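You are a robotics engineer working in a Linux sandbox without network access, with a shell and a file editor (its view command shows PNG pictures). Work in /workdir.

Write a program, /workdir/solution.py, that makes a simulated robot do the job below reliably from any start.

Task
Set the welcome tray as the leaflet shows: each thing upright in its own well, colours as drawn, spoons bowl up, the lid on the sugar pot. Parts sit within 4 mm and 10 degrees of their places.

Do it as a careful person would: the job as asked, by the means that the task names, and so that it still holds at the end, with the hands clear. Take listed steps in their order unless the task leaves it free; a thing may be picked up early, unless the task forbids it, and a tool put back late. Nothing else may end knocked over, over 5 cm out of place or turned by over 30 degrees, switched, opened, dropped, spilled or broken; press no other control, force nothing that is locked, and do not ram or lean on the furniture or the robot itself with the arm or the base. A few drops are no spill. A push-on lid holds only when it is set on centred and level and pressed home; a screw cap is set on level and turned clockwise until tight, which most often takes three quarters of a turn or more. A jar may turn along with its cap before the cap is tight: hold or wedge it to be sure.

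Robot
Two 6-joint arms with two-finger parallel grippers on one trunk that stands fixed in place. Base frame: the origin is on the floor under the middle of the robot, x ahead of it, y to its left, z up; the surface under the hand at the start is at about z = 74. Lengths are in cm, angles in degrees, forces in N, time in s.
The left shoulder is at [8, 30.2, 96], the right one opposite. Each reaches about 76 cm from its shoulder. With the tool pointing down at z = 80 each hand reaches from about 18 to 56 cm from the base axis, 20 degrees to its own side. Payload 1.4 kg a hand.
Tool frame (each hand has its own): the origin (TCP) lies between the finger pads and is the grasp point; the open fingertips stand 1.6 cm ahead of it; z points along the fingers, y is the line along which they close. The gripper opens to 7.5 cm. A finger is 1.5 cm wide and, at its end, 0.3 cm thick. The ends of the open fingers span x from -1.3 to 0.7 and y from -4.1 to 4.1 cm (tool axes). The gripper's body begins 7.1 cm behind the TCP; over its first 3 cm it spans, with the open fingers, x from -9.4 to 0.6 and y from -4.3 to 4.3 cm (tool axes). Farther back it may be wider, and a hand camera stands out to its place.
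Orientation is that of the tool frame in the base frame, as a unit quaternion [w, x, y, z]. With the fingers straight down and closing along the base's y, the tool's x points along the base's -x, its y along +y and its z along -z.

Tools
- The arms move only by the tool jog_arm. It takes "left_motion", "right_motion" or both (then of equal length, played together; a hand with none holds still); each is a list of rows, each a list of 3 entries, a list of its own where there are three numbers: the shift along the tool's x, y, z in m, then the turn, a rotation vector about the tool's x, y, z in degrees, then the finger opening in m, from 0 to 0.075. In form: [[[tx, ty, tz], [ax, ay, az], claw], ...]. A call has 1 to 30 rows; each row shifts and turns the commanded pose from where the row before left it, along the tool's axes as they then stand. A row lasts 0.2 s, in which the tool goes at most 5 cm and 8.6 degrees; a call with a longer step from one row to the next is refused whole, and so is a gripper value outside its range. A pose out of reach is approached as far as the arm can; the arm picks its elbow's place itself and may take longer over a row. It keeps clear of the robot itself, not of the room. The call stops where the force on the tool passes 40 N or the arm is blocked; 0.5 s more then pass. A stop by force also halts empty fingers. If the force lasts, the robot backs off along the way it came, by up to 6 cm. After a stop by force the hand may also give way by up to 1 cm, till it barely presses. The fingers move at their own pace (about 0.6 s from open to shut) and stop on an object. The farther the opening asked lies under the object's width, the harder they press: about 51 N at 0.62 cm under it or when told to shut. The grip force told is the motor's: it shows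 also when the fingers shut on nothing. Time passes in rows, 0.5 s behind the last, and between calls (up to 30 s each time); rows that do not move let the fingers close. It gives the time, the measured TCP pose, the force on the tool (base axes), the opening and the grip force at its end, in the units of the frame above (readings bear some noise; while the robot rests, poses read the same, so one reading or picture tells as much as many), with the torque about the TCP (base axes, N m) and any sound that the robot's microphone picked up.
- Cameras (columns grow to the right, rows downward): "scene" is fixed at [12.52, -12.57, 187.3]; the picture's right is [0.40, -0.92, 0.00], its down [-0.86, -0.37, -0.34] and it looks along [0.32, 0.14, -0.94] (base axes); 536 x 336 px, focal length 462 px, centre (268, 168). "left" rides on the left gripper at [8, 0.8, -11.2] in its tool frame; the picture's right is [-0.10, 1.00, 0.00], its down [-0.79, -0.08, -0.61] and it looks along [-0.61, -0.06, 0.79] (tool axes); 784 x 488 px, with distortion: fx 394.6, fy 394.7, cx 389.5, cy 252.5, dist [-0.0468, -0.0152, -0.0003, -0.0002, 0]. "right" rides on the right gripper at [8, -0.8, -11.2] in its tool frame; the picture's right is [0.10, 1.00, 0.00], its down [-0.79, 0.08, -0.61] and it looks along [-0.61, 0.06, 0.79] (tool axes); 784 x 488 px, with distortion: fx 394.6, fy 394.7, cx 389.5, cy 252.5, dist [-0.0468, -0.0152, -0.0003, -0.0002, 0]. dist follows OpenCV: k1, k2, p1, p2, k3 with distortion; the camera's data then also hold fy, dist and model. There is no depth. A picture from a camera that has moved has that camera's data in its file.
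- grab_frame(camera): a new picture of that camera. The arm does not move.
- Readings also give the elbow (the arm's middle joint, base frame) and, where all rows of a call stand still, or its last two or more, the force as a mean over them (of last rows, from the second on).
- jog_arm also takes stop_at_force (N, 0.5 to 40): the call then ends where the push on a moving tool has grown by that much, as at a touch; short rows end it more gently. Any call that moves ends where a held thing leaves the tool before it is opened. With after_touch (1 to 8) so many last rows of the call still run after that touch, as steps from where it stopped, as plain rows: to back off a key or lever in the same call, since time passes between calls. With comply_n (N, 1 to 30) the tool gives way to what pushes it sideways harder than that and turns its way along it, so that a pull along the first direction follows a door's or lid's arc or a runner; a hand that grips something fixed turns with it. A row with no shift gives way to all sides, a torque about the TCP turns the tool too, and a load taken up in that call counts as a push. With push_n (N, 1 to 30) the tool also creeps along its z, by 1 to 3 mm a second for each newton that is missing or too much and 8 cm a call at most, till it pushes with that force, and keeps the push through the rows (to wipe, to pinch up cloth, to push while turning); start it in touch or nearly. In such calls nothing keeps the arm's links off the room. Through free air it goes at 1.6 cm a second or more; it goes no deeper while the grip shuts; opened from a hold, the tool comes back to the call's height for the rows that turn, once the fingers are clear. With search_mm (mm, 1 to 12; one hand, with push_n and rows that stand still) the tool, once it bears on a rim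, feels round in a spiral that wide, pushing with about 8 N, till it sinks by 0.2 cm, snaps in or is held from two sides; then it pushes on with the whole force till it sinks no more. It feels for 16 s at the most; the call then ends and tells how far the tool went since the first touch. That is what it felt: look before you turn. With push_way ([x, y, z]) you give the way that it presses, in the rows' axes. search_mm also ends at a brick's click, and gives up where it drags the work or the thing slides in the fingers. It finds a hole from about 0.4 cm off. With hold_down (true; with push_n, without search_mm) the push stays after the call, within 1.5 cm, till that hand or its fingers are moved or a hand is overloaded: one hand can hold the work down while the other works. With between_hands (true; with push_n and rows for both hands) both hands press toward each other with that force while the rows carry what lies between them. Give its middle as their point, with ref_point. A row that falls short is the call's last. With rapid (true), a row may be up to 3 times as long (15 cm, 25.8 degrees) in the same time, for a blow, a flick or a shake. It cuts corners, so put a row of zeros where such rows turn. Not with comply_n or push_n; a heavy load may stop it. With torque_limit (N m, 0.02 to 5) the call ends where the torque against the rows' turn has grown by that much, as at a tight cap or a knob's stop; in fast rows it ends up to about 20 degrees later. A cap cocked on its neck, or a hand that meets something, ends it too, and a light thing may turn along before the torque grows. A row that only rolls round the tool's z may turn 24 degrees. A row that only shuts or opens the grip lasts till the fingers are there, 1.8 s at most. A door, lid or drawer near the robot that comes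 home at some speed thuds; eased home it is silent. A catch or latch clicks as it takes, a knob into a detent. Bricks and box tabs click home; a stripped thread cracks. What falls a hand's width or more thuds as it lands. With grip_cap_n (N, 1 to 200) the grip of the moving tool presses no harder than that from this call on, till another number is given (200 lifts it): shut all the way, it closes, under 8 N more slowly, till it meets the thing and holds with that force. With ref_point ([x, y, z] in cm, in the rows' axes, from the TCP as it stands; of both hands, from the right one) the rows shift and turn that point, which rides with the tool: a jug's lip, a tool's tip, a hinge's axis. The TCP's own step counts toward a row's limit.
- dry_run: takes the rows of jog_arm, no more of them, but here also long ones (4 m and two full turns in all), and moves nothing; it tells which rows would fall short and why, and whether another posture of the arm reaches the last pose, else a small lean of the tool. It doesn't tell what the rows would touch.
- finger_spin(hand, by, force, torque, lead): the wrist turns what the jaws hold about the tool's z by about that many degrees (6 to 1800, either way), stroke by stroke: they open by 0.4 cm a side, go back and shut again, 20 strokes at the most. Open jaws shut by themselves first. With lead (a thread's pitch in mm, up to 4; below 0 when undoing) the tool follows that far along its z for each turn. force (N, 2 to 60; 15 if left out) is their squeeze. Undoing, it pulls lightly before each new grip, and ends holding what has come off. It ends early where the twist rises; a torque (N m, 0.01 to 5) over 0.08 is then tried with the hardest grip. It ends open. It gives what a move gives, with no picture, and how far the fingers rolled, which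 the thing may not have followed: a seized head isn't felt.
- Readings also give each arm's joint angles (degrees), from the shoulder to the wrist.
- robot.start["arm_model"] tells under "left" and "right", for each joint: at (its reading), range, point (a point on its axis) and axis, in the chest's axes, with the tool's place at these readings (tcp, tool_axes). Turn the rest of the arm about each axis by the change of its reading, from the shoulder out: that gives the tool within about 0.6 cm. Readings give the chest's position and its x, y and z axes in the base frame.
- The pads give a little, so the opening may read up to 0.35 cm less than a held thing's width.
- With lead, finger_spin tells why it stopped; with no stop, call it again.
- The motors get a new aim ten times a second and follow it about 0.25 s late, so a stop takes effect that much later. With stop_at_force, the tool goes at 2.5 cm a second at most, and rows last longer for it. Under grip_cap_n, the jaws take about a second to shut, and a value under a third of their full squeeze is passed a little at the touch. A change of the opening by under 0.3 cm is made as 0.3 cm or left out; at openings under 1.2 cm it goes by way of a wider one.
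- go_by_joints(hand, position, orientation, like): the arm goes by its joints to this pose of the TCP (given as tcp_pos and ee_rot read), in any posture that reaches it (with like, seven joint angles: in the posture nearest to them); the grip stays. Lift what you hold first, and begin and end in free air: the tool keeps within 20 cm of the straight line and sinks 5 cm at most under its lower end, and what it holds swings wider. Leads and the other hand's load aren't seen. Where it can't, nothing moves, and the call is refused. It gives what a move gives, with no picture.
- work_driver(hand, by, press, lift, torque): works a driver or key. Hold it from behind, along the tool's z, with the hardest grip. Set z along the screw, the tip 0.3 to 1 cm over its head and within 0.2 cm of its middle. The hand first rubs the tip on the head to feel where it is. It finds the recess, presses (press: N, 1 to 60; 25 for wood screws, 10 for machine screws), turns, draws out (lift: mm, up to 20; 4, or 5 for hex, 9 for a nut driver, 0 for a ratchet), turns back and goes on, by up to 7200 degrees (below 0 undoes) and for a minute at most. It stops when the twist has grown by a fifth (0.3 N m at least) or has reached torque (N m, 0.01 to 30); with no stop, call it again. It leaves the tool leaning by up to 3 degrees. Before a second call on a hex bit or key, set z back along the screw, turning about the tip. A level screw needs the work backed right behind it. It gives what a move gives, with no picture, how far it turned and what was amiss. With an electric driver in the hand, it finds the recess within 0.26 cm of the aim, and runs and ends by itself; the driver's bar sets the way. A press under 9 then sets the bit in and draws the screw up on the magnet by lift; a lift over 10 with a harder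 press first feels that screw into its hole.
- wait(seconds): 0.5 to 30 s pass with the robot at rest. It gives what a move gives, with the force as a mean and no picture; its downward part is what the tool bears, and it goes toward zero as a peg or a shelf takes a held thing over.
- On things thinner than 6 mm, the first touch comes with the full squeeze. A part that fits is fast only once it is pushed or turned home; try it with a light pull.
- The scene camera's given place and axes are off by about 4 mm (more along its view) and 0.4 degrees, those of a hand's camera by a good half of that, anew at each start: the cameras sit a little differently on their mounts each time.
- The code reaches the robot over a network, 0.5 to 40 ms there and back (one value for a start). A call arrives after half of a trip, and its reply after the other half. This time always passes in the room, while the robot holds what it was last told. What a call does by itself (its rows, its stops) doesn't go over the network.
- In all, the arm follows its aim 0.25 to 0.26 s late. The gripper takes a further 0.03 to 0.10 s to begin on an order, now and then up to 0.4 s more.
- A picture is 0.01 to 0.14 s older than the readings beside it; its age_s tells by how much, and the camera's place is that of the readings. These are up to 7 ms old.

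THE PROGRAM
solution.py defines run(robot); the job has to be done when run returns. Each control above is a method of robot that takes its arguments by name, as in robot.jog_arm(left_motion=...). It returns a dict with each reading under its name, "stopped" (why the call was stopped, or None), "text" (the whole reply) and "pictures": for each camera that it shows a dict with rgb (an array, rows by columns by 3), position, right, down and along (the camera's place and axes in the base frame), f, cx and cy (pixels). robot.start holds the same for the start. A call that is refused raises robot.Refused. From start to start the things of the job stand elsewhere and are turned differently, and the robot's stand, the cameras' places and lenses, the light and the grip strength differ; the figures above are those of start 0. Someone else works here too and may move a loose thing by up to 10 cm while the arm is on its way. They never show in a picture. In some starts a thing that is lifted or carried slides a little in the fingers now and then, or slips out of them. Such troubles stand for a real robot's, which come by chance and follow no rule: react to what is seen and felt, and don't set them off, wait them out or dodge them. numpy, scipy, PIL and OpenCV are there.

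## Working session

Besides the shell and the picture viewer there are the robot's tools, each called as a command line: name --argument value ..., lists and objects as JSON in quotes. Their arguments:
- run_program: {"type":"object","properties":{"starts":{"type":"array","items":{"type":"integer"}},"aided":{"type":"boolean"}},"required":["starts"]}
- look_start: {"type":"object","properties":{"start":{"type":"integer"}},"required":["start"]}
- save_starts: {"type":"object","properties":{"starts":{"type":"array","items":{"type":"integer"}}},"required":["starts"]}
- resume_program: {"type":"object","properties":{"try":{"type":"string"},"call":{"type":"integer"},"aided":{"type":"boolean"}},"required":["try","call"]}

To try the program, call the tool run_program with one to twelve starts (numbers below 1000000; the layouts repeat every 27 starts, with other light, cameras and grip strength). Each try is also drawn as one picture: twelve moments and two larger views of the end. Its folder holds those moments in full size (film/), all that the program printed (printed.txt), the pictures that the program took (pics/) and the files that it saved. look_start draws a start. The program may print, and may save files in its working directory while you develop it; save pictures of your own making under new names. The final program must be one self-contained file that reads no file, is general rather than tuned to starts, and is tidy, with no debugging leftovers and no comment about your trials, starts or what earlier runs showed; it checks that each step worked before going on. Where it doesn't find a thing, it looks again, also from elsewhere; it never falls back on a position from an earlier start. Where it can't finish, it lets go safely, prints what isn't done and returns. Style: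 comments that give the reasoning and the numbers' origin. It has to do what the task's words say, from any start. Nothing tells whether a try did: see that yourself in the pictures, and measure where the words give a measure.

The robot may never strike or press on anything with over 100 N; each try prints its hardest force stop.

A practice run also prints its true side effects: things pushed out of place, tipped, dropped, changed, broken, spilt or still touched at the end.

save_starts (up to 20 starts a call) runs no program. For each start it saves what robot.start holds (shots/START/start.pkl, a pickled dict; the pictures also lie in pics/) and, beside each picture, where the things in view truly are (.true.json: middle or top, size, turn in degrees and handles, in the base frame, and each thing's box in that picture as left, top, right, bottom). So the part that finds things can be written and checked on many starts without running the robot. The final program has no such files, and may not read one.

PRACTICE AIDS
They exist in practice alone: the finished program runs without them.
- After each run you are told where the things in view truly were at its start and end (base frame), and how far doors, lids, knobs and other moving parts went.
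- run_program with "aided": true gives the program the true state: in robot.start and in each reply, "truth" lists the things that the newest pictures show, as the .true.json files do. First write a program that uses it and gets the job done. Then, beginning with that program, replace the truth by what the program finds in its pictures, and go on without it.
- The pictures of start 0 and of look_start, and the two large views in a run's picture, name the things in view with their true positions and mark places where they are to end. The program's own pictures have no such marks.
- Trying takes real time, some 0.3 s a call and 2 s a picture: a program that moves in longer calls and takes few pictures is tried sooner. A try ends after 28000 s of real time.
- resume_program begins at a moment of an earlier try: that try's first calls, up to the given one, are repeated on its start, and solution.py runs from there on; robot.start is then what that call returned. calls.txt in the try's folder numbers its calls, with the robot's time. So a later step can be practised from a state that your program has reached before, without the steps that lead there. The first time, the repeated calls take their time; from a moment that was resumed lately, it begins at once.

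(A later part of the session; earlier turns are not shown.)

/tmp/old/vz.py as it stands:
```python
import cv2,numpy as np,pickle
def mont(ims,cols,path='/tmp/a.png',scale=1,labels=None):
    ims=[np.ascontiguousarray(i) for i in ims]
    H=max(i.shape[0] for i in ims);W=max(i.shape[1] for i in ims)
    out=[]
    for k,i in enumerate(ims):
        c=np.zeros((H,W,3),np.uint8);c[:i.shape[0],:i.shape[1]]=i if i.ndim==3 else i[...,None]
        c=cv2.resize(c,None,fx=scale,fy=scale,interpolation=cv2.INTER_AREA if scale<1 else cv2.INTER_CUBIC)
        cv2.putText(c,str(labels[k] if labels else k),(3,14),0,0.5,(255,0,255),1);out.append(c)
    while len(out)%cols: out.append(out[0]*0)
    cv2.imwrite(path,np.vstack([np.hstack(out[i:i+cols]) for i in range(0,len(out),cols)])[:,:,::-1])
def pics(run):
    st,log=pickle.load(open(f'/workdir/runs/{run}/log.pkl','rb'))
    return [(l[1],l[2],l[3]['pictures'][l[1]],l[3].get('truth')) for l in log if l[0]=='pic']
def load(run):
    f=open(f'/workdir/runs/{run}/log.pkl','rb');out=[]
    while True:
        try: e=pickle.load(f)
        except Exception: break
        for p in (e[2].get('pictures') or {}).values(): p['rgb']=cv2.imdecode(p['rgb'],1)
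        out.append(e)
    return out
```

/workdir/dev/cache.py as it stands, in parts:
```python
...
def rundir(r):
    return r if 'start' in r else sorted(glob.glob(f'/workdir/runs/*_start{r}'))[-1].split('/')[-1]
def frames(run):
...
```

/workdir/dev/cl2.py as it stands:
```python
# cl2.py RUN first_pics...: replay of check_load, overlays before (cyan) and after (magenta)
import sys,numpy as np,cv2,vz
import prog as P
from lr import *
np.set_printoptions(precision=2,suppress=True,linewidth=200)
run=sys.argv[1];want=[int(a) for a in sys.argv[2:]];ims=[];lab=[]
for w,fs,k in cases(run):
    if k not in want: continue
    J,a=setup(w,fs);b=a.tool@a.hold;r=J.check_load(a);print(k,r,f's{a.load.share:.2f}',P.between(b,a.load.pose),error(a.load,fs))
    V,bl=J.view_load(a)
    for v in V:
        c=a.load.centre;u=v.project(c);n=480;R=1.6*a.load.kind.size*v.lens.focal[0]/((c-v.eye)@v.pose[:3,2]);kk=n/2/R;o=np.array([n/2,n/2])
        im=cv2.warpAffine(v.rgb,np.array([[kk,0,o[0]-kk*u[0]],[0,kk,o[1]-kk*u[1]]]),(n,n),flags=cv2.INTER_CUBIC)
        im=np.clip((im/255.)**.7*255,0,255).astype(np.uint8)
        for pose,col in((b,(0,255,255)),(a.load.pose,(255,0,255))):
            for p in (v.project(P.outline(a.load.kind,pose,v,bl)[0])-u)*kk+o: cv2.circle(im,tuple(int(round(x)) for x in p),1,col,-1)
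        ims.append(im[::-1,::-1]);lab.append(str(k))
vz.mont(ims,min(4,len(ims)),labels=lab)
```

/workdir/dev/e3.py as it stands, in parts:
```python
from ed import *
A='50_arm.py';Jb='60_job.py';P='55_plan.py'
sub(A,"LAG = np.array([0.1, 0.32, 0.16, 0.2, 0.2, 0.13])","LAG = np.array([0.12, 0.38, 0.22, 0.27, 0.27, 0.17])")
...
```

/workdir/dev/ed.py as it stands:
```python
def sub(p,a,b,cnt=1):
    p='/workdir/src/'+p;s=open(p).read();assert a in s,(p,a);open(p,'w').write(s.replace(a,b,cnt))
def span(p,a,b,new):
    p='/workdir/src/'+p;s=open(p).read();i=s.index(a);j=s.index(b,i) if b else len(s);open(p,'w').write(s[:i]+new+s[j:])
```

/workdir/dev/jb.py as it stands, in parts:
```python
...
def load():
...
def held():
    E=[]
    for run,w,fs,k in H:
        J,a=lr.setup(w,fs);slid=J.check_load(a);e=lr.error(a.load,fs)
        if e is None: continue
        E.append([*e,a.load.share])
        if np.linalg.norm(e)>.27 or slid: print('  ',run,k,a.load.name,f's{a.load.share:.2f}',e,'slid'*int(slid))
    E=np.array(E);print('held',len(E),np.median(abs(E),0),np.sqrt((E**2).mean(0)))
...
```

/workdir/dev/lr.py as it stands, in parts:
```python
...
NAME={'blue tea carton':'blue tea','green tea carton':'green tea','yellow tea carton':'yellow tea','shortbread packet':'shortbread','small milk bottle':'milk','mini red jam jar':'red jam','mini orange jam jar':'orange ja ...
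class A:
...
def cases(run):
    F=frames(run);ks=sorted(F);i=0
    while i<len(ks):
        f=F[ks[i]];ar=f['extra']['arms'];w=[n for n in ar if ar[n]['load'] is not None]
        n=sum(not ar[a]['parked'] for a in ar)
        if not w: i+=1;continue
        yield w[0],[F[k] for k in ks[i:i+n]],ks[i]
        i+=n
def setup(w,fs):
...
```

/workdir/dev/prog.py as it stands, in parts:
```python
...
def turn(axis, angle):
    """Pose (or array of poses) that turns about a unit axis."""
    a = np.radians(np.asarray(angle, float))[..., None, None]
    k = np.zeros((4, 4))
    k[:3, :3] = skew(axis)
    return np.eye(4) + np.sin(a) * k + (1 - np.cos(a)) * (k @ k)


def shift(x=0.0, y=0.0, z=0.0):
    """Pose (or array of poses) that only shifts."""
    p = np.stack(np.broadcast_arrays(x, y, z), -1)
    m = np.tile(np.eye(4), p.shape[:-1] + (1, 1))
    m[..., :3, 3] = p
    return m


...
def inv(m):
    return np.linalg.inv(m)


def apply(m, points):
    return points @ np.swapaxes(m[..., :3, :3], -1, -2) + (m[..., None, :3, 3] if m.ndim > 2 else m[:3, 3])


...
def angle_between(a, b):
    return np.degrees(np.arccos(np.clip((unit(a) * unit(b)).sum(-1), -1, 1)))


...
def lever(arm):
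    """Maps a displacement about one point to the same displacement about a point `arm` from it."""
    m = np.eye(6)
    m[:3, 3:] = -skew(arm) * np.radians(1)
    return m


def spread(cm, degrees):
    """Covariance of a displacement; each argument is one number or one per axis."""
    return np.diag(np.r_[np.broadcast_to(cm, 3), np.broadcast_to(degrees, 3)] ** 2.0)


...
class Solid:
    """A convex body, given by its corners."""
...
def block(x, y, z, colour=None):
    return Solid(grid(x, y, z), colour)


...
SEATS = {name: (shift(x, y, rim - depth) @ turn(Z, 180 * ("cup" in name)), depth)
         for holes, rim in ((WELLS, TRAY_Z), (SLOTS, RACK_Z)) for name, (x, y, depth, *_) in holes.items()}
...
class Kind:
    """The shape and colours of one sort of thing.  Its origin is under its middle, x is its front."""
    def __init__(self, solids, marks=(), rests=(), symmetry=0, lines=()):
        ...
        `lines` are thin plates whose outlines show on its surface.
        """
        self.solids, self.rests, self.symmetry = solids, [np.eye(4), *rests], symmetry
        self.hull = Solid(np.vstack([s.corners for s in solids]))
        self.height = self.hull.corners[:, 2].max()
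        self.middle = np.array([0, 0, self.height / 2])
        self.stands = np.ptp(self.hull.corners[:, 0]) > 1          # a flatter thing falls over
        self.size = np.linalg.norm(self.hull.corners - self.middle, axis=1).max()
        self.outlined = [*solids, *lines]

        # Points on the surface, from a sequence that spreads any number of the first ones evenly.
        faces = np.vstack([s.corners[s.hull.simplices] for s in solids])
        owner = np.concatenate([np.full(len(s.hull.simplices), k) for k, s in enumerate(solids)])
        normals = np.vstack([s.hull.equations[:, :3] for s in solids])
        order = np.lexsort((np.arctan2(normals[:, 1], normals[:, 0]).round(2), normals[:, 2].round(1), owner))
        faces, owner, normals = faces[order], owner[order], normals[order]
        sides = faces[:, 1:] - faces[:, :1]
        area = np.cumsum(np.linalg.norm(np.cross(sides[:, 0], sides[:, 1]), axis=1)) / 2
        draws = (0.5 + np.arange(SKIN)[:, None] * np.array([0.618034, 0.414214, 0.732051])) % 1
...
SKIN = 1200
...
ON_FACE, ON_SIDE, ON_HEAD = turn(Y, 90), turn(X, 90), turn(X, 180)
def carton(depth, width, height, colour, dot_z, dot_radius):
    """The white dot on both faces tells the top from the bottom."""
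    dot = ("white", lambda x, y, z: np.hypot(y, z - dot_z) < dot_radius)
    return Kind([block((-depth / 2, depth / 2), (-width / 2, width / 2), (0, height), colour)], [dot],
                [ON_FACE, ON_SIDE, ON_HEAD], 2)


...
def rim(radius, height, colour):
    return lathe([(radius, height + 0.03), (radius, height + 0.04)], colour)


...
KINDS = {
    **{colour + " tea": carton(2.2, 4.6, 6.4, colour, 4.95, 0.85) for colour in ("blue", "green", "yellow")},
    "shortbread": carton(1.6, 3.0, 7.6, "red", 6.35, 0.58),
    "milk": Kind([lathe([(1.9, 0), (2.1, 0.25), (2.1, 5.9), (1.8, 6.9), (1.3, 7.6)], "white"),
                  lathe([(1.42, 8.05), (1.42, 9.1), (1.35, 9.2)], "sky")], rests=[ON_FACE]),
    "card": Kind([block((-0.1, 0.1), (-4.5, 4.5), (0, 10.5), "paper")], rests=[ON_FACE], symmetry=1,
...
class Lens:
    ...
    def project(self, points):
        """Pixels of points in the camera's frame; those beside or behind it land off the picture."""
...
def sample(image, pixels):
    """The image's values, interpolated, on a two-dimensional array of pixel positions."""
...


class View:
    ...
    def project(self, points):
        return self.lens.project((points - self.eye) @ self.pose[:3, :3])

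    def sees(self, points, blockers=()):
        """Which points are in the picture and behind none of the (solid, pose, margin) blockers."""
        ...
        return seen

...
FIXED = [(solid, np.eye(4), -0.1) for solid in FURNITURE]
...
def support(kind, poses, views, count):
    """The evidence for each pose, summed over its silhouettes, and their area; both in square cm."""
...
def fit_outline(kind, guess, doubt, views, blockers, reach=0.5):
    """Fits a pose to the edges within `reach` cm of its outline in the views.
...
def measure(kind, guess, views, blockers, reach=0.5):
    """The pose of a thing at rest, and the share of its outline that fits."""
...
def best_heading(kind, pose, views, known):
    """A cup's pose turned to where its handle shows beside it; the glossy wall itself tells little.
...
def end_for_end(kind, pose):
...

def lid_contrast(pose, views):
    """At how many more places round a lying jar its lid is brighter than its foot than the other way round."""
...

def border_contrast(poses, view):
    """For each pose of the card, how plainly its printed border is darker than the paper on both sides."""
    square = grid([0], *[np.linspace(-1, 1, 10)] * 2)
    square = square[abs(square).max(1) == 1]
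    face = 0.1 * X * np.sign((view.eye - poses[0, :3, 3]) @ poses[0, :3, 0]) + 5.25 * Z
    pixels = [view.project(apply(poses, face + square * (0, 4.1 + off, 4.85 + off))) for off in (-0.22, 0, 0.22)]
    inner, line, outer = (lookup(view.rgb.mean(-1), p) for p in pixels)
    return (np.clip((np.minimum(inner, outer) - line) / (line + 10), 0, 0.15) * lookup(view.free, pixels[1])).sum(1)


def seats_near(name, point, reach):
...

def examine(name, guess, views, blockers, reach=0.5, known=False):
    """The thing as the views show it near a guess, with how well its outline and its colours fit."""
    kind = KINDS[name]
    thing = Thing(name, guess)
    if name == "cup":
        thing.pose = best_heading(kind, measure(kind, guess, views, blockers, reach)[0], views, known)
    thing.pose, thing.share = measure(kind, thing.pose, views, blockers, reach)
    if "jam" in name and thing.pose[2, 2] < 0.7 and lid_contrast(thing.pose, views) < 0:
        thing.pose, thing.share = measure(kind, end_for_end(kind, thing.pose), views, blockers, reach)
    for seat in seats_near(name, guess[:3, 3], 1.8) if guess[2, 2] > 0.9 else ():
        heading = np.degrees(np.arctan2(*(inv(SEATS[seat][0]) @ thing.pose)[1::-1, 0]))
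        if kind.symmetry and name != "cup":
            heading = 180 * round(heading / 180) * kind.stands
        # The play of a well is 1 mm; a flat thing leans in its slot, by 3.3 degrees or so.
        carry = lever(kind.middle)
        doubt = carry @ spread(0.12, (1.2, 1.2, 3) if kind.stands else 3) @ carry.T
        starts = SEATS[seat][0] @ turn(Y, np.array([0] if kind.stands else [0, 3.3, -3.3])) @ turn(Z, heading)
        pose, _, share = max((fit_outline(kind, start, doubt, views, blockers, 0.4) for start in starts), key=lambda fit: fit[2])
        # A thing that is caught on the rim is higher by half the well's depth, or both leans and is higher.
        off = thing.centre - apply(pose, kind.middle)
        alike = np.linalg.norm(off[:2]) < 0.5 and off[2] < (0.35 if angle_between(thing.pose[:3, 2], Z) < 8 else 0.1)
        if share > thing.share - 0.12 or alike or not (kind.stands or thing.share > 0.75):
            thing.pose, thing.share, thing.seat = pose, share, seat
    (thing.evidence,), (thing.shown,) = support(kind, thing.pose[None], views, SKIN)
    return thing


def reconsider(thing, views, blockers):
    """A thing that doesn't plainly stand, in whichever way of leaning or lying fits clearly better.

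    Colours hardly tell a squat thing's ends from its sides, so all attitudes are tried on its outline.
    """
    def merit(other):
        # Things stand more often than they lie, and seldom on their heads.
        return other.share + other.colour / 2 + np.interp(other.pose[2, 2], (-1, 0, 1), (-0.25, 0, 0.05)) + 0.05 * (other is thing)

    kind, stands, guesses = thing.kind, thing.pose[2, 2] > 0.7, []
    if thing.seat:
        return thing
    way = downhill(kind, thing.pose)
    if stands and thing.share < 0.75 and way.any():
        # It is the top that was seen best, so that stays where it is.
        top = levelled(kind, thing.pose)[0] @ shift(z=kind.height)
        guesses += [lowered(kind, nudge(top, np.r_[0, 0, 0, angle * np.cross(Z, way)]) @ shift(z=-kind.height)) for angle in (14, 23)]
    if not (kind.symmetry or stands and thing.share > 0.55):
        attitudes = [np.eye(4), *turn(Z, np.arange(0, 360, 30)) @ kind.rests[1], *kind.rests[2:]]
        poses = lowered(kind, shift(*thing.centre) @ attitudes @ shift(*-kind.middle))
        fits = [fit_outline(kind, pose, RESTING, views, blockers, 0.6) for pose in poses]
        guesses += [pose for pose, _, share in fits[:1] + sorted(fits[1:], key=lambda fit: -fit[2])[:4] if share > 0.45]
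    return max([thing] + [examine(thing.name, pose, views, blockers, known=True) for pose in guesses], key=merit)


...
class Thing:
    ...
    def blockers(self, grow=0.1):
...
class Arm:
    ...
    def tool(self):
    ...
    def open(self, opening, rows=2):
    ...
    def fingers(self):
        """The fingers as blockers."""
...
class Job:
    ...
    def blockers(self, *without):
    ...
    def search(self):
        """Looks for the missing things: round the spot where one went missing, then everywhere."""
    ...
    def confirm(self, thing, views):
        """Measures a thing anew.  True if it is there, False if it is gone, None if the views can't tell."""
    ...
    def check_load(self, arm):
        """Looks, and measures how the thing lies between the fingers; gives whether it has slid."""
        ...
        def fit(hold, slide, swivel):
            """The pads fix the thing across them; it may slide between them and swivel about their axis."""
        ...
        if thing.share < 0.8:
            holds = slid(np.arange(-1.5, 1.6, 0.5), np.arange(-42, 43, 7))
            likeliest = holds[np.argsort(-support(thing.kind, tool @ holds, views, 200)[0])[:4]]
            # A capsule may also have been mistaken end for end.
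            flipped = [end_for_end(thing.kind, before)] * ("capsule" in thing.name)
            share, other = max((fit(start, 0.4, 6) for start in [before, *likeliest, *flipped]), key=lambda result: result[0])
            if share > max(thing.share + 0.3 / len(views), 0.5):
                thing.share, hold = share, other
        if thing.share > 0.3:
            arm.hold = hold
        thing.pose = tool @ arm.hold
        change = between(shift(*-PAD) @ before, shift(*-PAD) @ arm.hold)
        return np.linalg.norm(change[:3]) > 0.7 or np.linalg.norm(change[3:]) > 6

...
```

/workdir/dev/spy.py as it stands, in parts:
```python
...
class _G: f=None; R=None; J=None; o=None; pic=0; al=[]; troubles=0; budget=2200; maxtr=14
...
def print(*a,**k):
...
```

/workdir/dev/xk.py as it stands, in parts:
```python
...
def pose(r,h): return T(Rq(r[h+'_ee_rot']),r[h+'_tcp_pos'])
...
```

View /tmp/a.png

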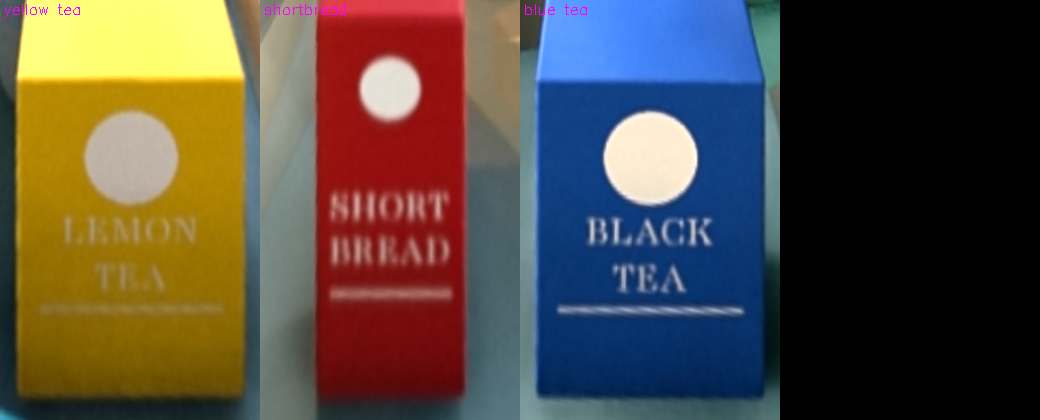

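```bash
cd /workdir/dev; cp -r ../src /tmp/src_041; cat > /tmp/e1.py <<'EOF'
from ed import *
sub('25_kinds.py', '''    return Kind([block((-depth / 2, depth / 2), (-width / 2, width / 2), (0, height), colour)], [dot],
                [ON_FACE, ON_SIDE, ON_HEAD], 2)''', '''    discs = apply(shift(z=dot_z) @ turn(Y, np.array([90, -90])), rim(dot_radius, depth / 2, "white").corners)
    return Kind([block((-depth / 2, depth / 2), (-width / 2, width / 2), (0, height), colour)], [dot],
                [ON_FACE, ON_SIDE, ON_HEAD], 2, [Solid(disc, "white") for disc in discs])''')
sub('25_kinds.py', '4.95, 0.85', '4.85, 0.92')
sub('25_kinds.py', '6.35, 0.58', '6.23, 0.6')
sub('40_things.py', '''def border_contrast(''', '''def dot_contrast(kind, pose, views, blockers):
    """The evidence for a carton's dot being at its top rather than at its foot; 1 is an end plainly seen."""
    votes = 0
    for (sign, end), disc, view in itertools.product(((1, pose), (-1, end_for_end(kind, pose))), kind.outlined[1:], views):
        ring = apply(end, disc.corners[:32])
        centre = ring.mean(0)
        inner, outer = (centre + scale * (ring - centre) for scale in (0.5, 1.4))
        seen = view.sees(inner, blockers + [(kind.hull, end, 0)]) & view.sees(outer, blockers)
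        if seen.sum() > 12:
            # White is paler than any of the cartons, in shade as in light.
            colours = [sample(view.rgb, view.project(points[None, seen]))[0] + 5.0 for points in (inner, outer)]
            within, around = (np.median(rgb.min(1) / rgb.max(1)) for rgb in colours)
            pixels = np.linalg.norm(view.project(ring) - view.project(centre), axis=1).min()
            votes += sign * np.interp(within - around, (0.04, 0.24), (-1, 1)) * np.interp(pixels, (1, 5), (0, 1)) * seen.mean()
    return votes


def border_contrast(''')
EOF
PYTHONPATH=.:$PYTHONPATH python /tmp/e1.py; python build.py rec spy; sed -n 50,60p ../src/30_camera.py; grep -n "FURNITURE" -A6 ../src/20_world.py | head -20; cat > dv.py <<'EOF'
# dot votes per single view
import sys,numpy as np,pickle
import prog as P
from prog import *
from cache import frames,view
from lr import NAME,A
out=[]
for run in sys.argv[1:]:
    F=frames(run)
    for k,f in F.items():
        if k%2 and not any(a['load'] is not None for a in f['extra']['arms'].values()): continue
        T=[Thing(*t) for t in f['things']];v=None;fing=[];held={}
        for n,e in f['extra']['arms'].items():
            a=A();a.__dict__.update(e);fing+=a.fingers()
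            if a.load is not None and a.load<len(T): held[a.load]=a
        for i,t in enumerate(T):
            if t.kind.symmetry!=2: continue
            if i in held: t.pose=held[i].tool@held[i].hold
            v=v or view(f,P);v.free=v.with_fingers
            bl=FIXED+fing+[b for o in T if o is not t for b in o.blockers()]
            d=dot_contrast(t.kind,t.pose,[v],bl)
            if not d: continue
            o=f['extra']['o'];c=[x for x in f['truth'] or [] if NAME.get(x['name'])==t.name]
            if not c or o is None: continue
            x=min(c,key=lambda x:np.linalg.norm(t.centre-(x['centre']-o)));e=np.linalg.norm(t.centre-(x['centre']-o))
            out.append((run,k,t.name,'held' if i in held else t.seat,d,e,angle_between(t.pose[:3,2],Z),x['tilt']))
D=np.array([x[4] for x in out if x[7]<150 and x[5]<1]);print(len(D),np.percentile(D,[0,1,5,25,50,75]).round(2))
for x in out:
    if x[4]<-0.15 and x[7]<150 or x[7]>150 and x[4]>0: print(*x[:4],f'{x[4]:.2f} e{x[5]:.2f} t{x[6]:.0f}/{x[7]}')
print([round(x[4],1) for x in out if x[7]>150])
EOF
export OMP_NUM_THREADS=1; (python dv.py 041_start26 041_start1 041_start3 041_start4 038_start15 > /tmp/c1.txt 2>&1 &);  python dv.py 040_start18 040_start7 040_start13 040_start19 038_start17 033_start14; sleep 5; cat /tmp/c1.txt
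```

```text
def lookup(image, pixels):
    """The image's values at the nearest pixels; its border stands for all that lies outside."""
    u = np.clip(np.rint(pixels[..., 0]), 0, image.shape[1] - 1).astype(int)
    v = np.clip(np.rint(pixels[..., 1]), 0, image.shape[0] - 1).astype(int)
    return image[v, u]


def sample(image, pixels):
    """The image's values, interpolated, on a two-dimensional array of pixel positions."""
    return cv2.remap(image, pixels.astype(np.float32), None, cv2.INTER_LINEAR, borderMode=cv2.BORDER_REPLICATE)

11:FURNITURE = [block(*TRAY, (MAT_Z, TRAY_Z)), block(*MAT, (TABLE_Z, MAT_Z)), block(*RACK, (MAT_Z, RACK_Z))]
12-CLOTHS = ((14.0, 40.0), (-60.0, -2.0), 79.5)         # the duster and the shirts behind the mat
13-LEAFLET = np.array([0.866, 0.0, -0.5, 25.3])         # it leans back by 30 degrees and stands behind this plane
14-LEAFLET_SPAN = (-3.0, 48.0)
15-PLATFORM = ((-9.0, 15.6), (-42.0, 42.0), 85.2)       # the arms' common foot plate, in the base frame
16-PLATE = block(*PLATFORM[:2], (80, PLATFORM[2]))
17-
1918 [-1.   -0.11  0.07  0.59  1.    1.31]
040_start18 138 shortbread shortbread 2 -1.00 e0.06 t0/0
040_start18 166 green tea green tea -0.42 e0.04 t0/0
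040_start7 28 yellow tea None -0.19 e0.23 t0/0
040_start7 37 green tea held -1.00 e0.62 t0/0
040_start7 81 yellow tea yellow tea -0.16 e0.06 t0/0
040_start7 113 shortbread shortbread 1 -0.16 e0.18 t0/0
040_start7 154 green tea green tea -0.23 e0.11 t0/0
040_start13 30 yellow tea None -0.70 e0.93 t0/0
040_start13 42 green tea None -0.86 e1.02 t0/0
040_start13 44 green tea None -0.71 e0.59 t13/0
040_start13 46 green tea None -0.44 e0.59 t13/0
040_start19 127 yellow tea yellow tea -0.19 e0.04 t0/0
038_start17 97 green tea green tea -0.17 e0.17 t0/0
038_start17 101 shortbread shortbread 1 -0.18 e0.07 t0/0
038_start17 129 green tea green tea -0.28 e0.17 t0/0
038_start17 196 blue tea blue tea -0.44 e0.04 t0/0
038_start17 234 blue tea blue tea -0.27 e0.04 t0/0
[]
1620 [-1.41 -0.12  0.07  0.54  1.    1.32]
041_start1 84 shortbread held 0.60 e0.32 t0/180
041_start1 86 shortbread None 0.48 e0.20 t1/180
041_start1 136 yellow tea yellow tea -0.16 e0.08 t0/0
041_start3 31 blue tea held -0.49 e0.14 t0/1
041_start3 42 green tea held -0.31 e0.40 t90/90
041_start3 114 green tea green tea -1.41 e0.11 t0/0
041_start3 122 blue tea blue tea -0.42 e0.09 t0/0
041_start4 38 blue tea blue tea -0.16 e0.08 t0/0
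041_start4 121 shortbread shortbread 2 -0.55 e0.11 t0/0
038_start15 64 shortbread None -0.42 e0.31 t0/0
038_start15 66 shortbread None -0.42 e0.31 t0/0
038_start15 68 shortbread None -0.42 e0.31 t0/0
038_start15 105 yellow tea yellow tea -0.17 e0.10 t0/0
038_start15 112 blue tea blue tea -0.37 e0.07 t0/0
038_start15 114 blue tea blue tea -0.39 e0.07 t0/0
038_start15 119 blue tea blue tea -0.18 e0.07 t0/0
038_start15 127 green tea green tea -0.34 e0.11 t0/0
038_start15 127 yellow tea yellow tea -0.44 e0.10 t0/0
[np.float64(0.6), np.float64(0.5), np.float64(-1.0), np.float64(-1.4), np.float64(-0.6), np.float64(-1.4), np.float64(-0.6), np.float64(-1.0), np.float64(-1.4), np.float64(-1.4), np.float64(-1.4), np.float64(-1.4), np.float64(-1.4), np.float64(-0.5), np.float64(-1.4), np.float64(-0.0), np.float64(-0.4), np.float64(-0.0), np.float64(-1.4), np.float64(-1.3), np.float64(-0.1), np.float64(-1.4), np.float64(-0.0), np.float64(-1.2), np.float64(-0.7), np.float64(-0.5), np.float64(-1.0), np.float64(-0.2), np.float64(-0.6), np.float64(-1.0), np.float64(-1.4), np.float64(-1.0), np.float64(-0.4), np.float64(-1.0), np.float64(-1.4), np.float64(-0.7), np.float64(-1.0), np.float64(-1.0), np.float64(-1.0), np.float64(-0.9), np.float64(-0.9), np.float64(-0.6), np.float64(-0.6), np.float64(-0.6), np.float64(-0.6), np.float64(-0.6), np.float64(-0.4), np.float64(-0.4), np.float64(-0.3), np.float64(-1.0), np.float64(-0.0)]
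```

```bash
cd /workdir/dev; python ov.py 041_start1 86:shortbread 84:shortbread; cp /tmp/a.png /tmp/b1.png; python ov.py 041_start3 114:green 31:blue 122:blue; cp /tmp/a.png /tmp/b2.png;  python ov.py 040_start18 138:shortbread:8 166:green;  cp /tmp/a.png /tmp/b3.png; python ov.py 038_start15 64:shortbread 127:yellow:9;  python - <<'EOF'
import cv2,numpy as np
I=[cv2.imread(f'/tmp/{n}.png') for n in('b1','b2','b3','a')]
t=[i[:,k:k+480] for i in I for k in range(0,i.shape[1],480)]
t=[cv2.resize(x,(380,380),interpolation=cv2.INTER_AREA) for x in t]+[np.zeros((380,380,3),np.uint8)]
cv2.imwrite('/tmp/a.png',np.vstack([np.hstack(t[:5]),np.hstack(t[5:10])]))
EOF
```

```text
(no output)
```

View /tmp/a.png

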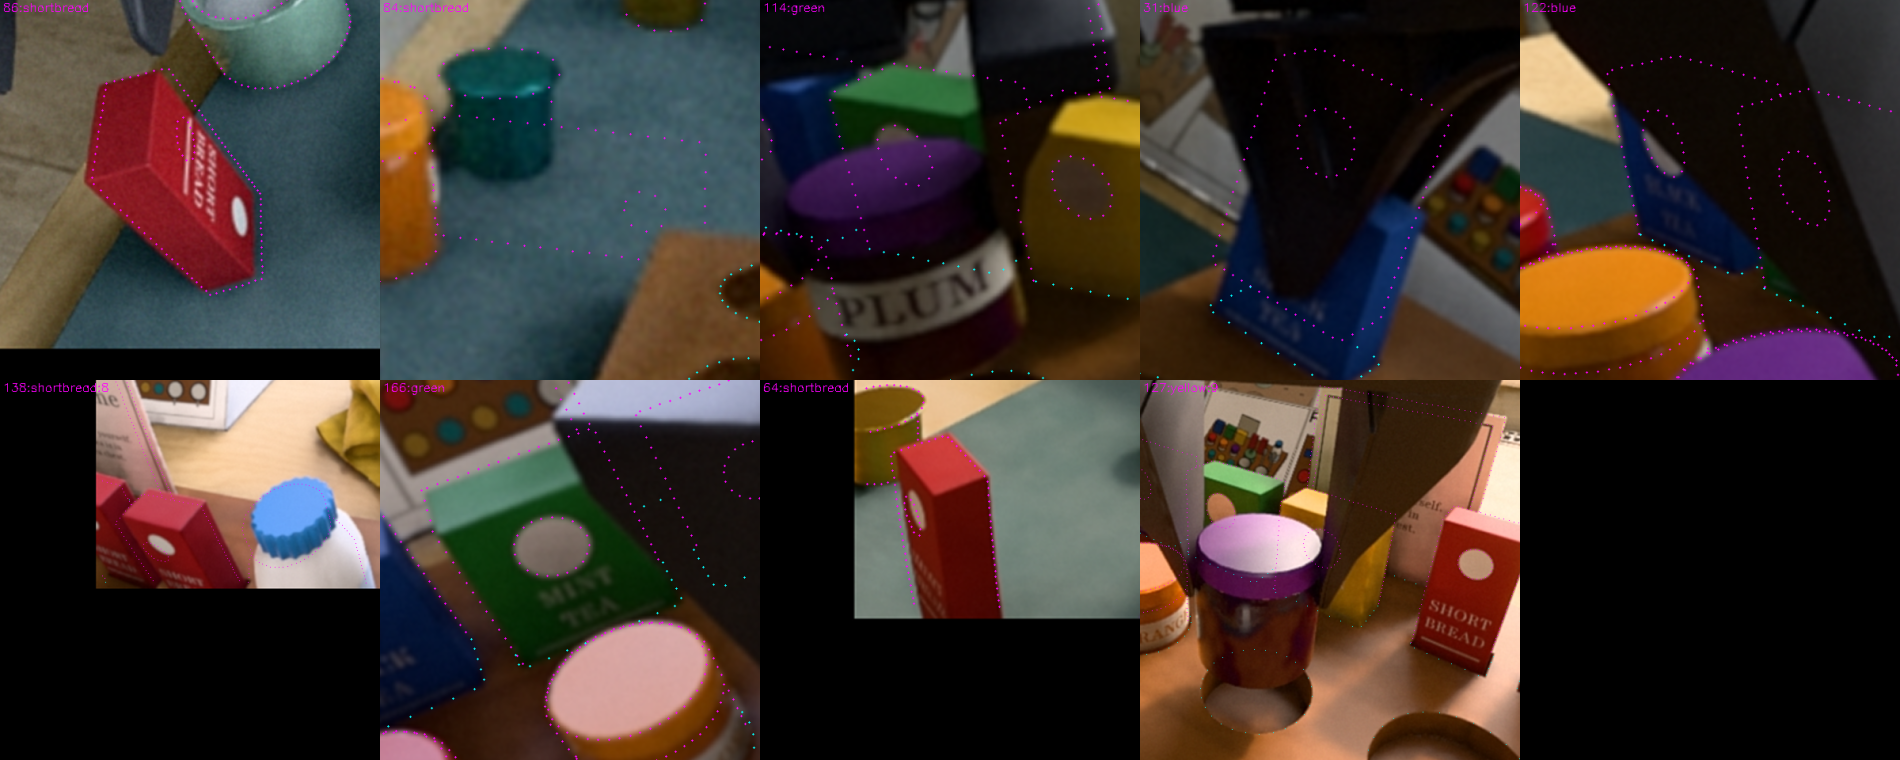

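```bash
cd /workdir/dev; cat > /tmp/e1.py <<'EOF'
from ed import *
span('40_things.py','def dot_contrast(','def border_contrast(', '''def dot_contrast(kind, pose, views, blockers):
    """The evidence for a carton's dot being where this pose has it: 1 for each plain sight, -0.4 for each plain miss."""
    votes = 0
    for disc, view in itertools.product(kind.outlined[1:], views):
        ring = apply(pose, disc.corners[:32])
        centre = ring.mean(0)
        inner, outer = (centre + scale * (ring - centre) for scale in (0.5, 1.4))
        seen = view.sees(inner, blockers + [(kind.hull, pose, 0)]) & view.sees(outer, blockers)
        if seen.sum() > 12:
            # White is paler than any of the cartons, in shade as in light.
            colours = [sample(view.rgb, view.project(points[None, seen]))[0] + 5.0 for points in (inner, outer)]
            within, around = (np.median(rgb.min(1) / rgb.max(1)) for rgb in colours)
            radius = np.linalg.norm(view.project(ring) - view.project(centre), axis=1).min()
            votes += np.interp(within - around, (0.04, 0.24), (-0.4, 1)) * np.interp(radius, (1, 5), (0, 1)) * seen.mean()
    return votes


''')
span('40_things.py','def examine(','def reconsider(', '''def settle(name, guess, views, blockers, reach, known):
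    """The thing as the views show it near a guess, with how well its outline and its colours fit."""
    kind = KINDS[name]
    thing = Thing(name, guess)
    if name == "cup":
        thing.pose = best_heading(kind, measure(kind, guess, views, blockers, reach)[0], views, known)
    thing.pose, thing.share = measure(kind, thing.pose, views, blockers, reach)
    # A carton goes into its well on its head, too, but is not seated then.
    on_head = kind.dotted and guess[2, 2] < -0.9
    if on_head:
        thing.pose = end_for_end(kind, thing.pose)
    for seat in seats_near(name, guess[:3, 3], 1.8) if guess[2, 2] > 0.9 or on_head else ():
        heading = np.degrees(np.arctan2(*(inv(SEATS[seat][0]) @ thing.pose)[1::-1, 0]))
        if kind.symmetry and name != "cup":
            heading = 180 * round(heading / 180) * kind.stands
        # The play of a well is 1 mm; a flat thing leans in its slot, by 3.3 degrees or so.
        carry = lever(kind.middle)
        doubt = carry @ spread(0.12, (1.2, 1.2, 3) if kind.stands else 3) @ carry.T
        starts = SEATS[seat][0] @ turn(Y, np.array([0] if kind.stands else [0, 3.3, -3.3])) @ turn(Z, heading)
        pose, _, share = max((fit_outline(kind, start, doubt, views, blockers, 0.4) for start in starts), key=lambda fit: fit[2])
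        # A thing that is caught on the rim is higher by half the well's depth, or both leans and is higher.
        off = thing.centre - apply(pose, kind.middle)
        alike = np.linalg.norm(off[:2]) < 0.5 and off[2] < (0.35 if angle_between(thing.pose[:3, 2], Z) < 8 else 0.1)
        if share > thing.share - 0.12 or alike or not (kind.stands or thing.share > 0.75):
            thing.pose, thing.share, thing.seat = pose, share, seat
    if on_head:
        thing.pose, thing.seat = end_for_end(kind, thing.pose), None
    (thing.evidence,), (thing.shown,) = support(kind, thing.pose[None], views, SKIN)
    return thing


def examine(name, guess, views, blockers, reach=0.5, known=False):
    """As `settle`, but jars and cartons are also tried end for end, which their outlines hardly tell."""
    def flipped():
        return settle(name, end_for_end(thing.kind, thing.pose), views, blockers, reach, known)

    thing = settle(name, guess, views, blockers, reach, known)
    if "jam" in name and thing.pose[2, 2] < 0.7 and lid_contrast(thing.pose, views) < 0:
        return flipped()
    if thing.kind.dotted and (dots := dot_contrast(thing.kind, thing.pose, views, blockers)) < 0.5:
        other = flipped()
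        # What was known before counts for something, and so does standing upright.
        if dot_contrast(thing.kind, other.pose, views, blockers) > dots + 0.3 * known + 0.3 * thing.pose[2, 2]:
            return other
    return thing


''')
sub('25_kinds.py','''        self.outlined = [*solids, *lines]
''','''        self.outlined = [*solids, *lines]
        self.dotted = symmetry == 2                                # those are the cartons
''')
sub('60_job.py','''        if thing.share > 0.3:
            arm.hold = hold
''','''        if thing.kind.dotted and (dots := dot_contrast(thing.kind, tool @ hold, views, blockers)) < 0.5:
            share, other = fit(end_for_end(thing.kind, hold), 0.3, 3)
            if dot_contrast(thing.kind, tool @ other, views, blockers) > max(dots + 0.6, 0.3):
                thing.share, hold = share, other
        if thing.share > 0.3:
            arm.hold = hold
''')
EOF
PYTHONPATH=.:$PYTHONPATH python /tmp/e1.py; python build.py rec spy; cat > dv.py <<'EOF'
# replay of all confirms and check_loads of cartons; true and flipped guesses
import sys,re,numpy as np,pickle,time
import prog as P
from prog import *
from cache import frames,view,rundir
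from lr import NAME,cases,setup
np.set_printoptions(precision=2,suppress=True,linewidth=200)
def tr(th,fs):
    o=fs[-1]['extra']['o'];c=[t for f in fs for t in f['truth'] or [] if NAME.get(t['name'])==th.name]
    if not c or o is None: return 9,0
    t=min(c,key=lambda t:np.linalg.norm(th.centre-(t['centre']-o)));return np.linalg.norm(th.centre-(t['centre']-o)),t['tilt']
E=[];G=[];fl=[0,0,0,0]
for run in sys.argv[1:]:
    F=frames(run)
    for w,fs,k in cases(run):
        J,a=setup(w,fs)
        if not a.load.kind.dotted: continue
        b=a.hold;J.check_load(a);e,t=tr(a.load,fs)
        if e>3: continue
        E.append((e,a.load.share));mine=angle_between(a.load.pose[:3,2],Z);turned=angle_between(b[:3,2],a.hold[:3,2])
        if e>.33 or abs(mine-t)>5 or turned>20: print(run,k,'load',a.load.name,f's{a.load.share:.2f} e{e:.2f} t{mine:.0f}/{t} turned {turned:.0f}')
        if t<150:
            a.hold=end_for_end(a.load.kind,b);J.check_load(a);fl[0]+=angle_between(b[:3,2],a.hold[:3,2])<90;fl[1]+=1
    pics=[];done=set()
    for l in open(f'/workdir/runs/{rundir(run)}/log.txt'):
        n=l[:4]
        if m:=re.search(r' pic (\d+)',l): pics.append((int(n),int(m[1])))
        if (m:=re.search(r'confirm (\w+ tea|shortbread) (\w+)',l)) and pics:
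            ks=[k for c,k in pics[-4:] if c>=int(n)-4 or k==pics[-1][1]]
            if (ks[-1],m[1]) in done: continue
            done.add((ks[-1],m[1]));fs=[F[k] for k in ks];V=[view(f,P) for f in fs]
            for i,x in enumerate(fs[-1]['things']):
                if x[0]!=m[1]: continue
                for flip in(0,1):
                    J=Job.__new__(Job);J.things=[Thing(*t) for t in fs[-1]['things']];J.arms=[];th=J.things[i];b=th.pose;e,t=tr(th,fs)
                    if e>1.5 or flip and t>150: break
                    if flip: th.pose=end_for_end(th.kind,b);th.seat=None
                    r=J.confirm(th,V);turned=angle_between(b[:3,2],th.pose[:3,2]);e,t=tr(th,fs)
                    if flip: fl[2]+=turned<90;fl[3]+=1
                    elif r is None and m[2]!='True' or r is None and len(set(y[0] for y in fs[-1]['things'] if y[0]==m[1]))and m[1]=='shortbread' and np.array_equal(b,th.pose): break
                    else:
                        G.append((e,_s.share if (_s:=P._G.seen) else 0))
                        if not r or turned>20 or e>.35 or th.seat!=x[2]: print(run,ks,'confirm',th.name,m[2],'->',r,x[2],th.seat,f'e{e:.2f} t{angle_between(th.pose[:3,2],Z):.0f}/{t} turned {turned:.0f}')
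E=np.array(E);G=np.array(G);print('load',len(E),np.sqrt((E[:,0]**2).mean()).round(3),E[:,1].mean().round(2),'confirm',len(G),np.sqrt((G[:,0]**2).mean()).round(3),'flips mended',fl)
EOF
python build.py >/dev/null; sed -i 's/_s.share if (_s:=P._G.seen) else 0/0/' dv.py; cat build.py | head -20
export OMP_NUM_THREADS=1; (python dv.py 041_start26 041_start1 041_start3 041_start4 038_start15 > /tmp/c1.txt 2>&1 &);  python dv.py 040_start18 040_start7 040_start13 040_start19 038_start17 033_start14; sleep 5; cat /tmp/c1.txt
```

```text
import sys,glob
parts=sorted(glob.glob('/workdir/src/*.py'))
s=''.join(open(p).read() for p in parts)
open('/workdir/dev/prog.py','w').write(s)
for t in sys.argv[1:]: s+='\n\n'+open(f'/workdir/dev/{t}.py').read()
open('/workdir/solution.py','w').write(s)
040_start18 [65, 66] confirm shortbread True -> True None None e0.45 t0/0 turned 0
040_start7 [27] confirm blue tea True -> True None None e0.37 t0/0 turned 0
040_start7 [27, 28] confirm yellow tea True -> True None None e0.52 t0/0 turned 0
040_start7 [43] confirm yellow tea True -> True None None e0.42 t0/0 turned 0
040_start13 89 load shortbread s0.80 e0.48 t0/1 turned 0
040_start13 [43, 44] confirm green tea True -> None None None e0.59 t13/0 turned 0
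040_start13 [43, 44] confirm blue tea True -> True None None e0.36 t0/0 turned 0
040_start13 [79, 80] confirm shortbread True -> True None None e0.35 t90/90 turned 0
040_start19 47 load blue tea s0.96 e0.40 t1/0 turned 1
040_start19 49 load blue tea s0.89 e0.40 t2/2 turned 1
040_start19 51 load blue tea s0.92 e0.39 t2/3 turned 2
040_start19 53 load blue tea s0.93 e0.40 t2/2 turned 2
040_start19 71 load green tea s0.64 e0.40 t1/0 turned 1
040_start19 [43, 44] confirm green tea True -> None None None e0.26 t90/90 turned 0
040_start19 [69, 70] confirm green tea True -> True None None e0.38 t90/90 turned 0
040_start19 [93] confirm shortbread None -> False None None e0.40 t0/0 turned 0
038_start17 [35] confirm yellow tea True -> None None None e0.32 t0/0 turned 0
load 77 0.172 0.81 confirm 203 0.177 flips mended [np.int64(49), 77, np.int64(159), 203]
041_start26 [69, 70] confirm shortbread True -> True None None e0.52 t0/0 turned 0
041_start1 72 load shortbread s0.78 e0.33 t7/1 turned 7
041_start1 84 load shortbread s0.70 e0.33 t1/180 turned 0
041_start1 90 load shortbread s0.84 e0.10 t180/179 turned 179
041_start1 92 load shortbread s0.72 e0.05 t0/179 turned 0
041_start1 [62, 63] confirm shortbread True -> True None None e0.60 t90/90 turned 0
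041_start1 [86, 87] confirm shortbread True -> True None None e0.07 t180/180 turned 180
041_start1 [94, 95] confirm shortbread True -> True shortbread 2 None e0.06 t179/180 turned 180
041_start4 [35, 36] confirm green tea True -> True None None e0.41 t0/0 turned 0
038_start15 [69] confirm shortbread True -> True None None e0.56 t0/0 turned 0
038_start15 [69, 70] confirm shortbread True -> True None None e0.46 t0/0 turned 0
load 64 0.111 0.82 confirm 167 0.145 flips mended [np.int64(22), 61, np.int64(114), 162]
```

```bash
cd /workdir/dev; awk '/===== gold capsule 2/,/===== teal capsule 2/' ../runs/041_start4/log.txt | grep -v "glide\|confirm [^g]" | cut -c1-190 | head -75; python cl2.py 041_start4 170 172 176 180
```

```text
 772 ===== gold capsule 2 cpu 162
 774 PICK gold capsule left [ 0.03 47.09 75.64] lean -29 w3.4 site [-0.41  0.    2.99] [ 40.  57.  -9.  54. -27. -47.]
 778   pic 164 left 33/0.69 d0.01,0.03 33/0.69 d0.01,0.03
 778   confirm gold capsule True  c0.45 s0.65 d0.02  err[-0.13  0.03  0.04] tilt 84/84
 781   pic 165 left 0/0.00 d0.00,0.00 29/0.85 d0.10,0.09 35/1.00 d1.08,0.03
 781   confirm gold capsule True  c0.53 s0.66 d0.06  err[-0.13 -0.03  0.03] tilt 84/84
 785   shut (20.0,) 3.5 15.9
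 791   witness dist 26 angle 101 slant 19 cpu 1.3
 791  PUT [-7.55  5.2  76.2 ] 1.2 lean 55 [-29.  28.  42. -14. -46.  46.]
 792   pic 166 right 157/0.70 d0.06,0.10 169/0.75 d0.08,0.14
 793   pic 167 left 63/0.54 d0.03,0.03 84/0.72 d0.09,0.25
 793   load  s0.79 w3.5 dh [-0.01 -0.02  0.06  0.08  1.72 -0.16] foot [-7.37  5.23 79.48] err[-0.01  0.12 -0.02] tilt 2/0
 799    stir 0.4 [-7.7   4.97 76.98]
 802   pic 168 right 165/0.74 d0.02,0.03
 803   pic 169 left 63/0.60 d0.05,0.05 88/0.84 d0.09,0.35
 803   load  s0.81 w3.5 dh [-0.03 -0.02 -0.04  0.03 -0.35  0.06] foot [-7.65  4.94 79.15] err[-0.07  0.02  0.05] tilt 2/1
 809    stir 0.4 [-7.49  4.65 77.21]
 812   pic 170 right 146/0.70 d0.02,0.03 155/0.75 d0.05,0.07
 813   pic 171 left 76/0.74 d0.04,0.06
 813   load  s0.71 w3.5 dh [-0.06 -0.01 -0.09  0.3   2.1  -0.51] foot [-7.34  4.65 79.2 ] err[-0.07 -0.24  0.1 ] tilt 1/10
 819    stir 0.4 [-7.48  4.74 77.08]
 822   pic 172 right 133/0.62 d0.02,0.03 154/0.72 d0.05,0.09
 823   pic 173 left 74/0.77 d0.03,0.06
 823   load  s0.71 w3.5 dh [ 0.15  0.01 -0.05  0.12  3.38 -0.31] foot [-7.28  4.85 79.09] err[-0.12 -0.28 -0.11] tilt 2/17
 829    stir 0.4 [-7.62  4.95 76.91]
 832   pic 174 right 161/0.72 d0.01,0.03 169/0.76 d0.03,0.07
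 833   pic 175 left 64/0.70 d0.06,0.09 83/0.91 d0.09,0.27
 833   load  s0.75 w3.5 dh [ 0.07 -0.   -0.06  0.03  1.98 -0.13] foot [-7.55  5.07 79.33] err[-0.09 -0.31 -0.07] tilt 0/16
 841   pic 176 right 148/0.67 d0.01,0.02 160/0.73 d0.02,0.08
 842   pic 177 left 7/0.41 d0.01,0.02 11/0.58 d0.05,0.01 15/0.56 d3.03,1.23
 842   load  s1.00 w3.5 dh [-0.01  0.01  0.   -0.04  1.43  0.04] foot [-7.58  4.66 76.32] err[-0.04 -0.23 -0.18] tilt 1/15
 843  DOWN False [-0.17 -0.46  2.85]
 843 PRINT the gold capsule does not go down there
 850   witness dist 40 angle 61 slant 66 cpu 1.5
 850  PUT [ 2.48 34.11 76.68] 0 lean -19 [ 19.  50.  -3.  55. -16. -72.]
 851   pic 178 right 126/0.79 d0.06,0.08
 852   pic 179 left 19/0.58 d0.01,0.04 19/0.58 d0.01,0.12 32/0.86 d1.17,0.12
 852   load SLID s0.77 w3.5 dh [ 0.14  0.07 -0.43 -0.38 12.17  0.85] foot [ 2.34 33.76 80.02] err[-0.09 -0.02  0.05] tilt 96/99
 852  DOWN None [-0.14 -0.35  3.34]
 858   witness dist 40 angle 51 slant 64 cpu 1.3
 858  PUT [ 2.48 34.11 76.68] 0 lean -7 [ 15.  46.   1.  51.  -5. -79.]
 859   pic 180 right 90/0.74 d0.04,0.05
 860   pic 181 left 21/0.55 d0.00,0.03 22/0.58 d0.03,0.16 36/0.90 d1.20,0.22
 860   load  s0.90 w3.5 dh [-0.01  0.01  0.02 -0.13 -0.47  0.48] foot [ 2.1  34.15 78.38] err[-0.02 -0.03  0.04] tilt 84/86
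 863  DOWN True [ 0.15  0.05 -0.01]
 868   pic 182 right 94/0.74 d0.01,0.01
 869   pic 183 left 24/0.52 d0.02,0.05 33/0.70 d0.14,0.24
 869   confirm gold capsule True  c0.74 s0.91 d0.29  err[-0.03  0.    0.04] tilt 84/84
 873 PICK gold capsule left [ 2.82 35.57 76.84] lean -38 w3.4 site [-0.36  0.    3.05] [ 26.  55.  -2.  50. -36. -57.]
 876   pic 184 left 0/0.00 d0.00,0.00 10/0.42 d0.08,0.13 27/0.87 d1.17,0.01
 876   confirm gold capsule True  c0.58 s0.86 d0.14  err[-0.08  0.13  0.03] tilt 84/84
 879   pic 185 left 0/0.00 d0.00,0.00 0/0.00 d0.00,0.00 16/1.00 d1.12,0.03
 879   confirm gold capsule True  c0.66 s0.73 d0.05  err[-0.13  0.11  0.03] tilt 84/84
 883   shut (20.0,) 3.46 15.9
 884 PRINT gold capsule 2: the gold capsule slipped out of the fingers
 886 SEARCH ['gold capsule']
 889   pic 186 left 50/0.41 d0.04,0.11 72/0.60 d0.14,0.13 77/0.65 d0.53,0.04
 892   pic 187 left 64/0.63 d0.03,0.07 64/0.63 d0.04,0.12
 895   pic 188 left 280/0.85 d0.04,0.06
 898   pic 189 left 58/0.53 d0.03,0.07 81/0.74 d0.17,0.28
 898 SEARCHED, missing []
 900 PICK gold capsule left [ 3.8  36.59 76.85] lean -38 w3.4 site [-0.36  0.    3.05] [ 25.  64. -20.  64. -36. -39.]
 904   pic 190 left 17/0.40 d0.02,0.04 21/0.49 d0.06,0.11 35/0.95 d1.17,0.06
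 904   confirm gold capsule True  c0.46 s0.86 d0.08  err[-0.06 -0.    0.05] tilt 84/84
 907   pic 191 left 0/0.00 d0.00,0.00 9/0.38 d0.11,0.10 25/1.00 d1.11,0.01
 907   confirm gold capsule True  c0.65 s0.74 d0.10  err[-0.13  0.07  0.05] tilt 84/84
 912   shut (20.0,) 3.48 16.0
 917   witness dist 30 angle 97 slant 23 cpu 1.4
 917  PUT [-7.55  5.2  76.2 ] 1.2 lean 46 [-32.  26.  37.  -1. -38.  48.]
 918   pic 192 right 164/0.68 d0.05,0.08 163/0.68 d0.06,0.15
 919   pic 193 left 56/0.49 d0.07,0.07 80/0.70 d0.08,0.39
 919   load  s0.77 w3.48 dh [-0.1  -0.04  0.18  0.19 -0.18 -0.07] foot [-7.53  5.01 79.41] err[-0.07  0.05  0.01] tilt 1/0
 927   pic 194 right 132/0.61 d0.01,0.04 140/0.65 d0.02,0.10
 928   pic 195 left 68/0.57 d0.04,0.06 102/0.87 d0.13,0.23
 928   load  s0.89 w3.48 dh [ 0.03 -0.02 -0.18  0.11  2.46 -0.06] foot [-7.54  5.2  76.29] err[-0.06  0.07  0.09] tilt 2/0
170 False s0.71 [-0.03  0.09  0.1   2.1   0.54  0.04] [-0.07 -0.24  0.1 ]
172 False s0.73 [ 0.01  0.21 -0.1   3.58  0.23  0.11] [-0.12 -0.27 -0.11]
176 False s1.00 [ 0.01  0.03  0.01  1.43 -0.07  0.05] [-0.04 -0.23 -0.18]
180 False s0.90 [-0.03  0.01 -0.03  0.34  0.09 -0.54] [-0.02 -0.03  0.04]
```

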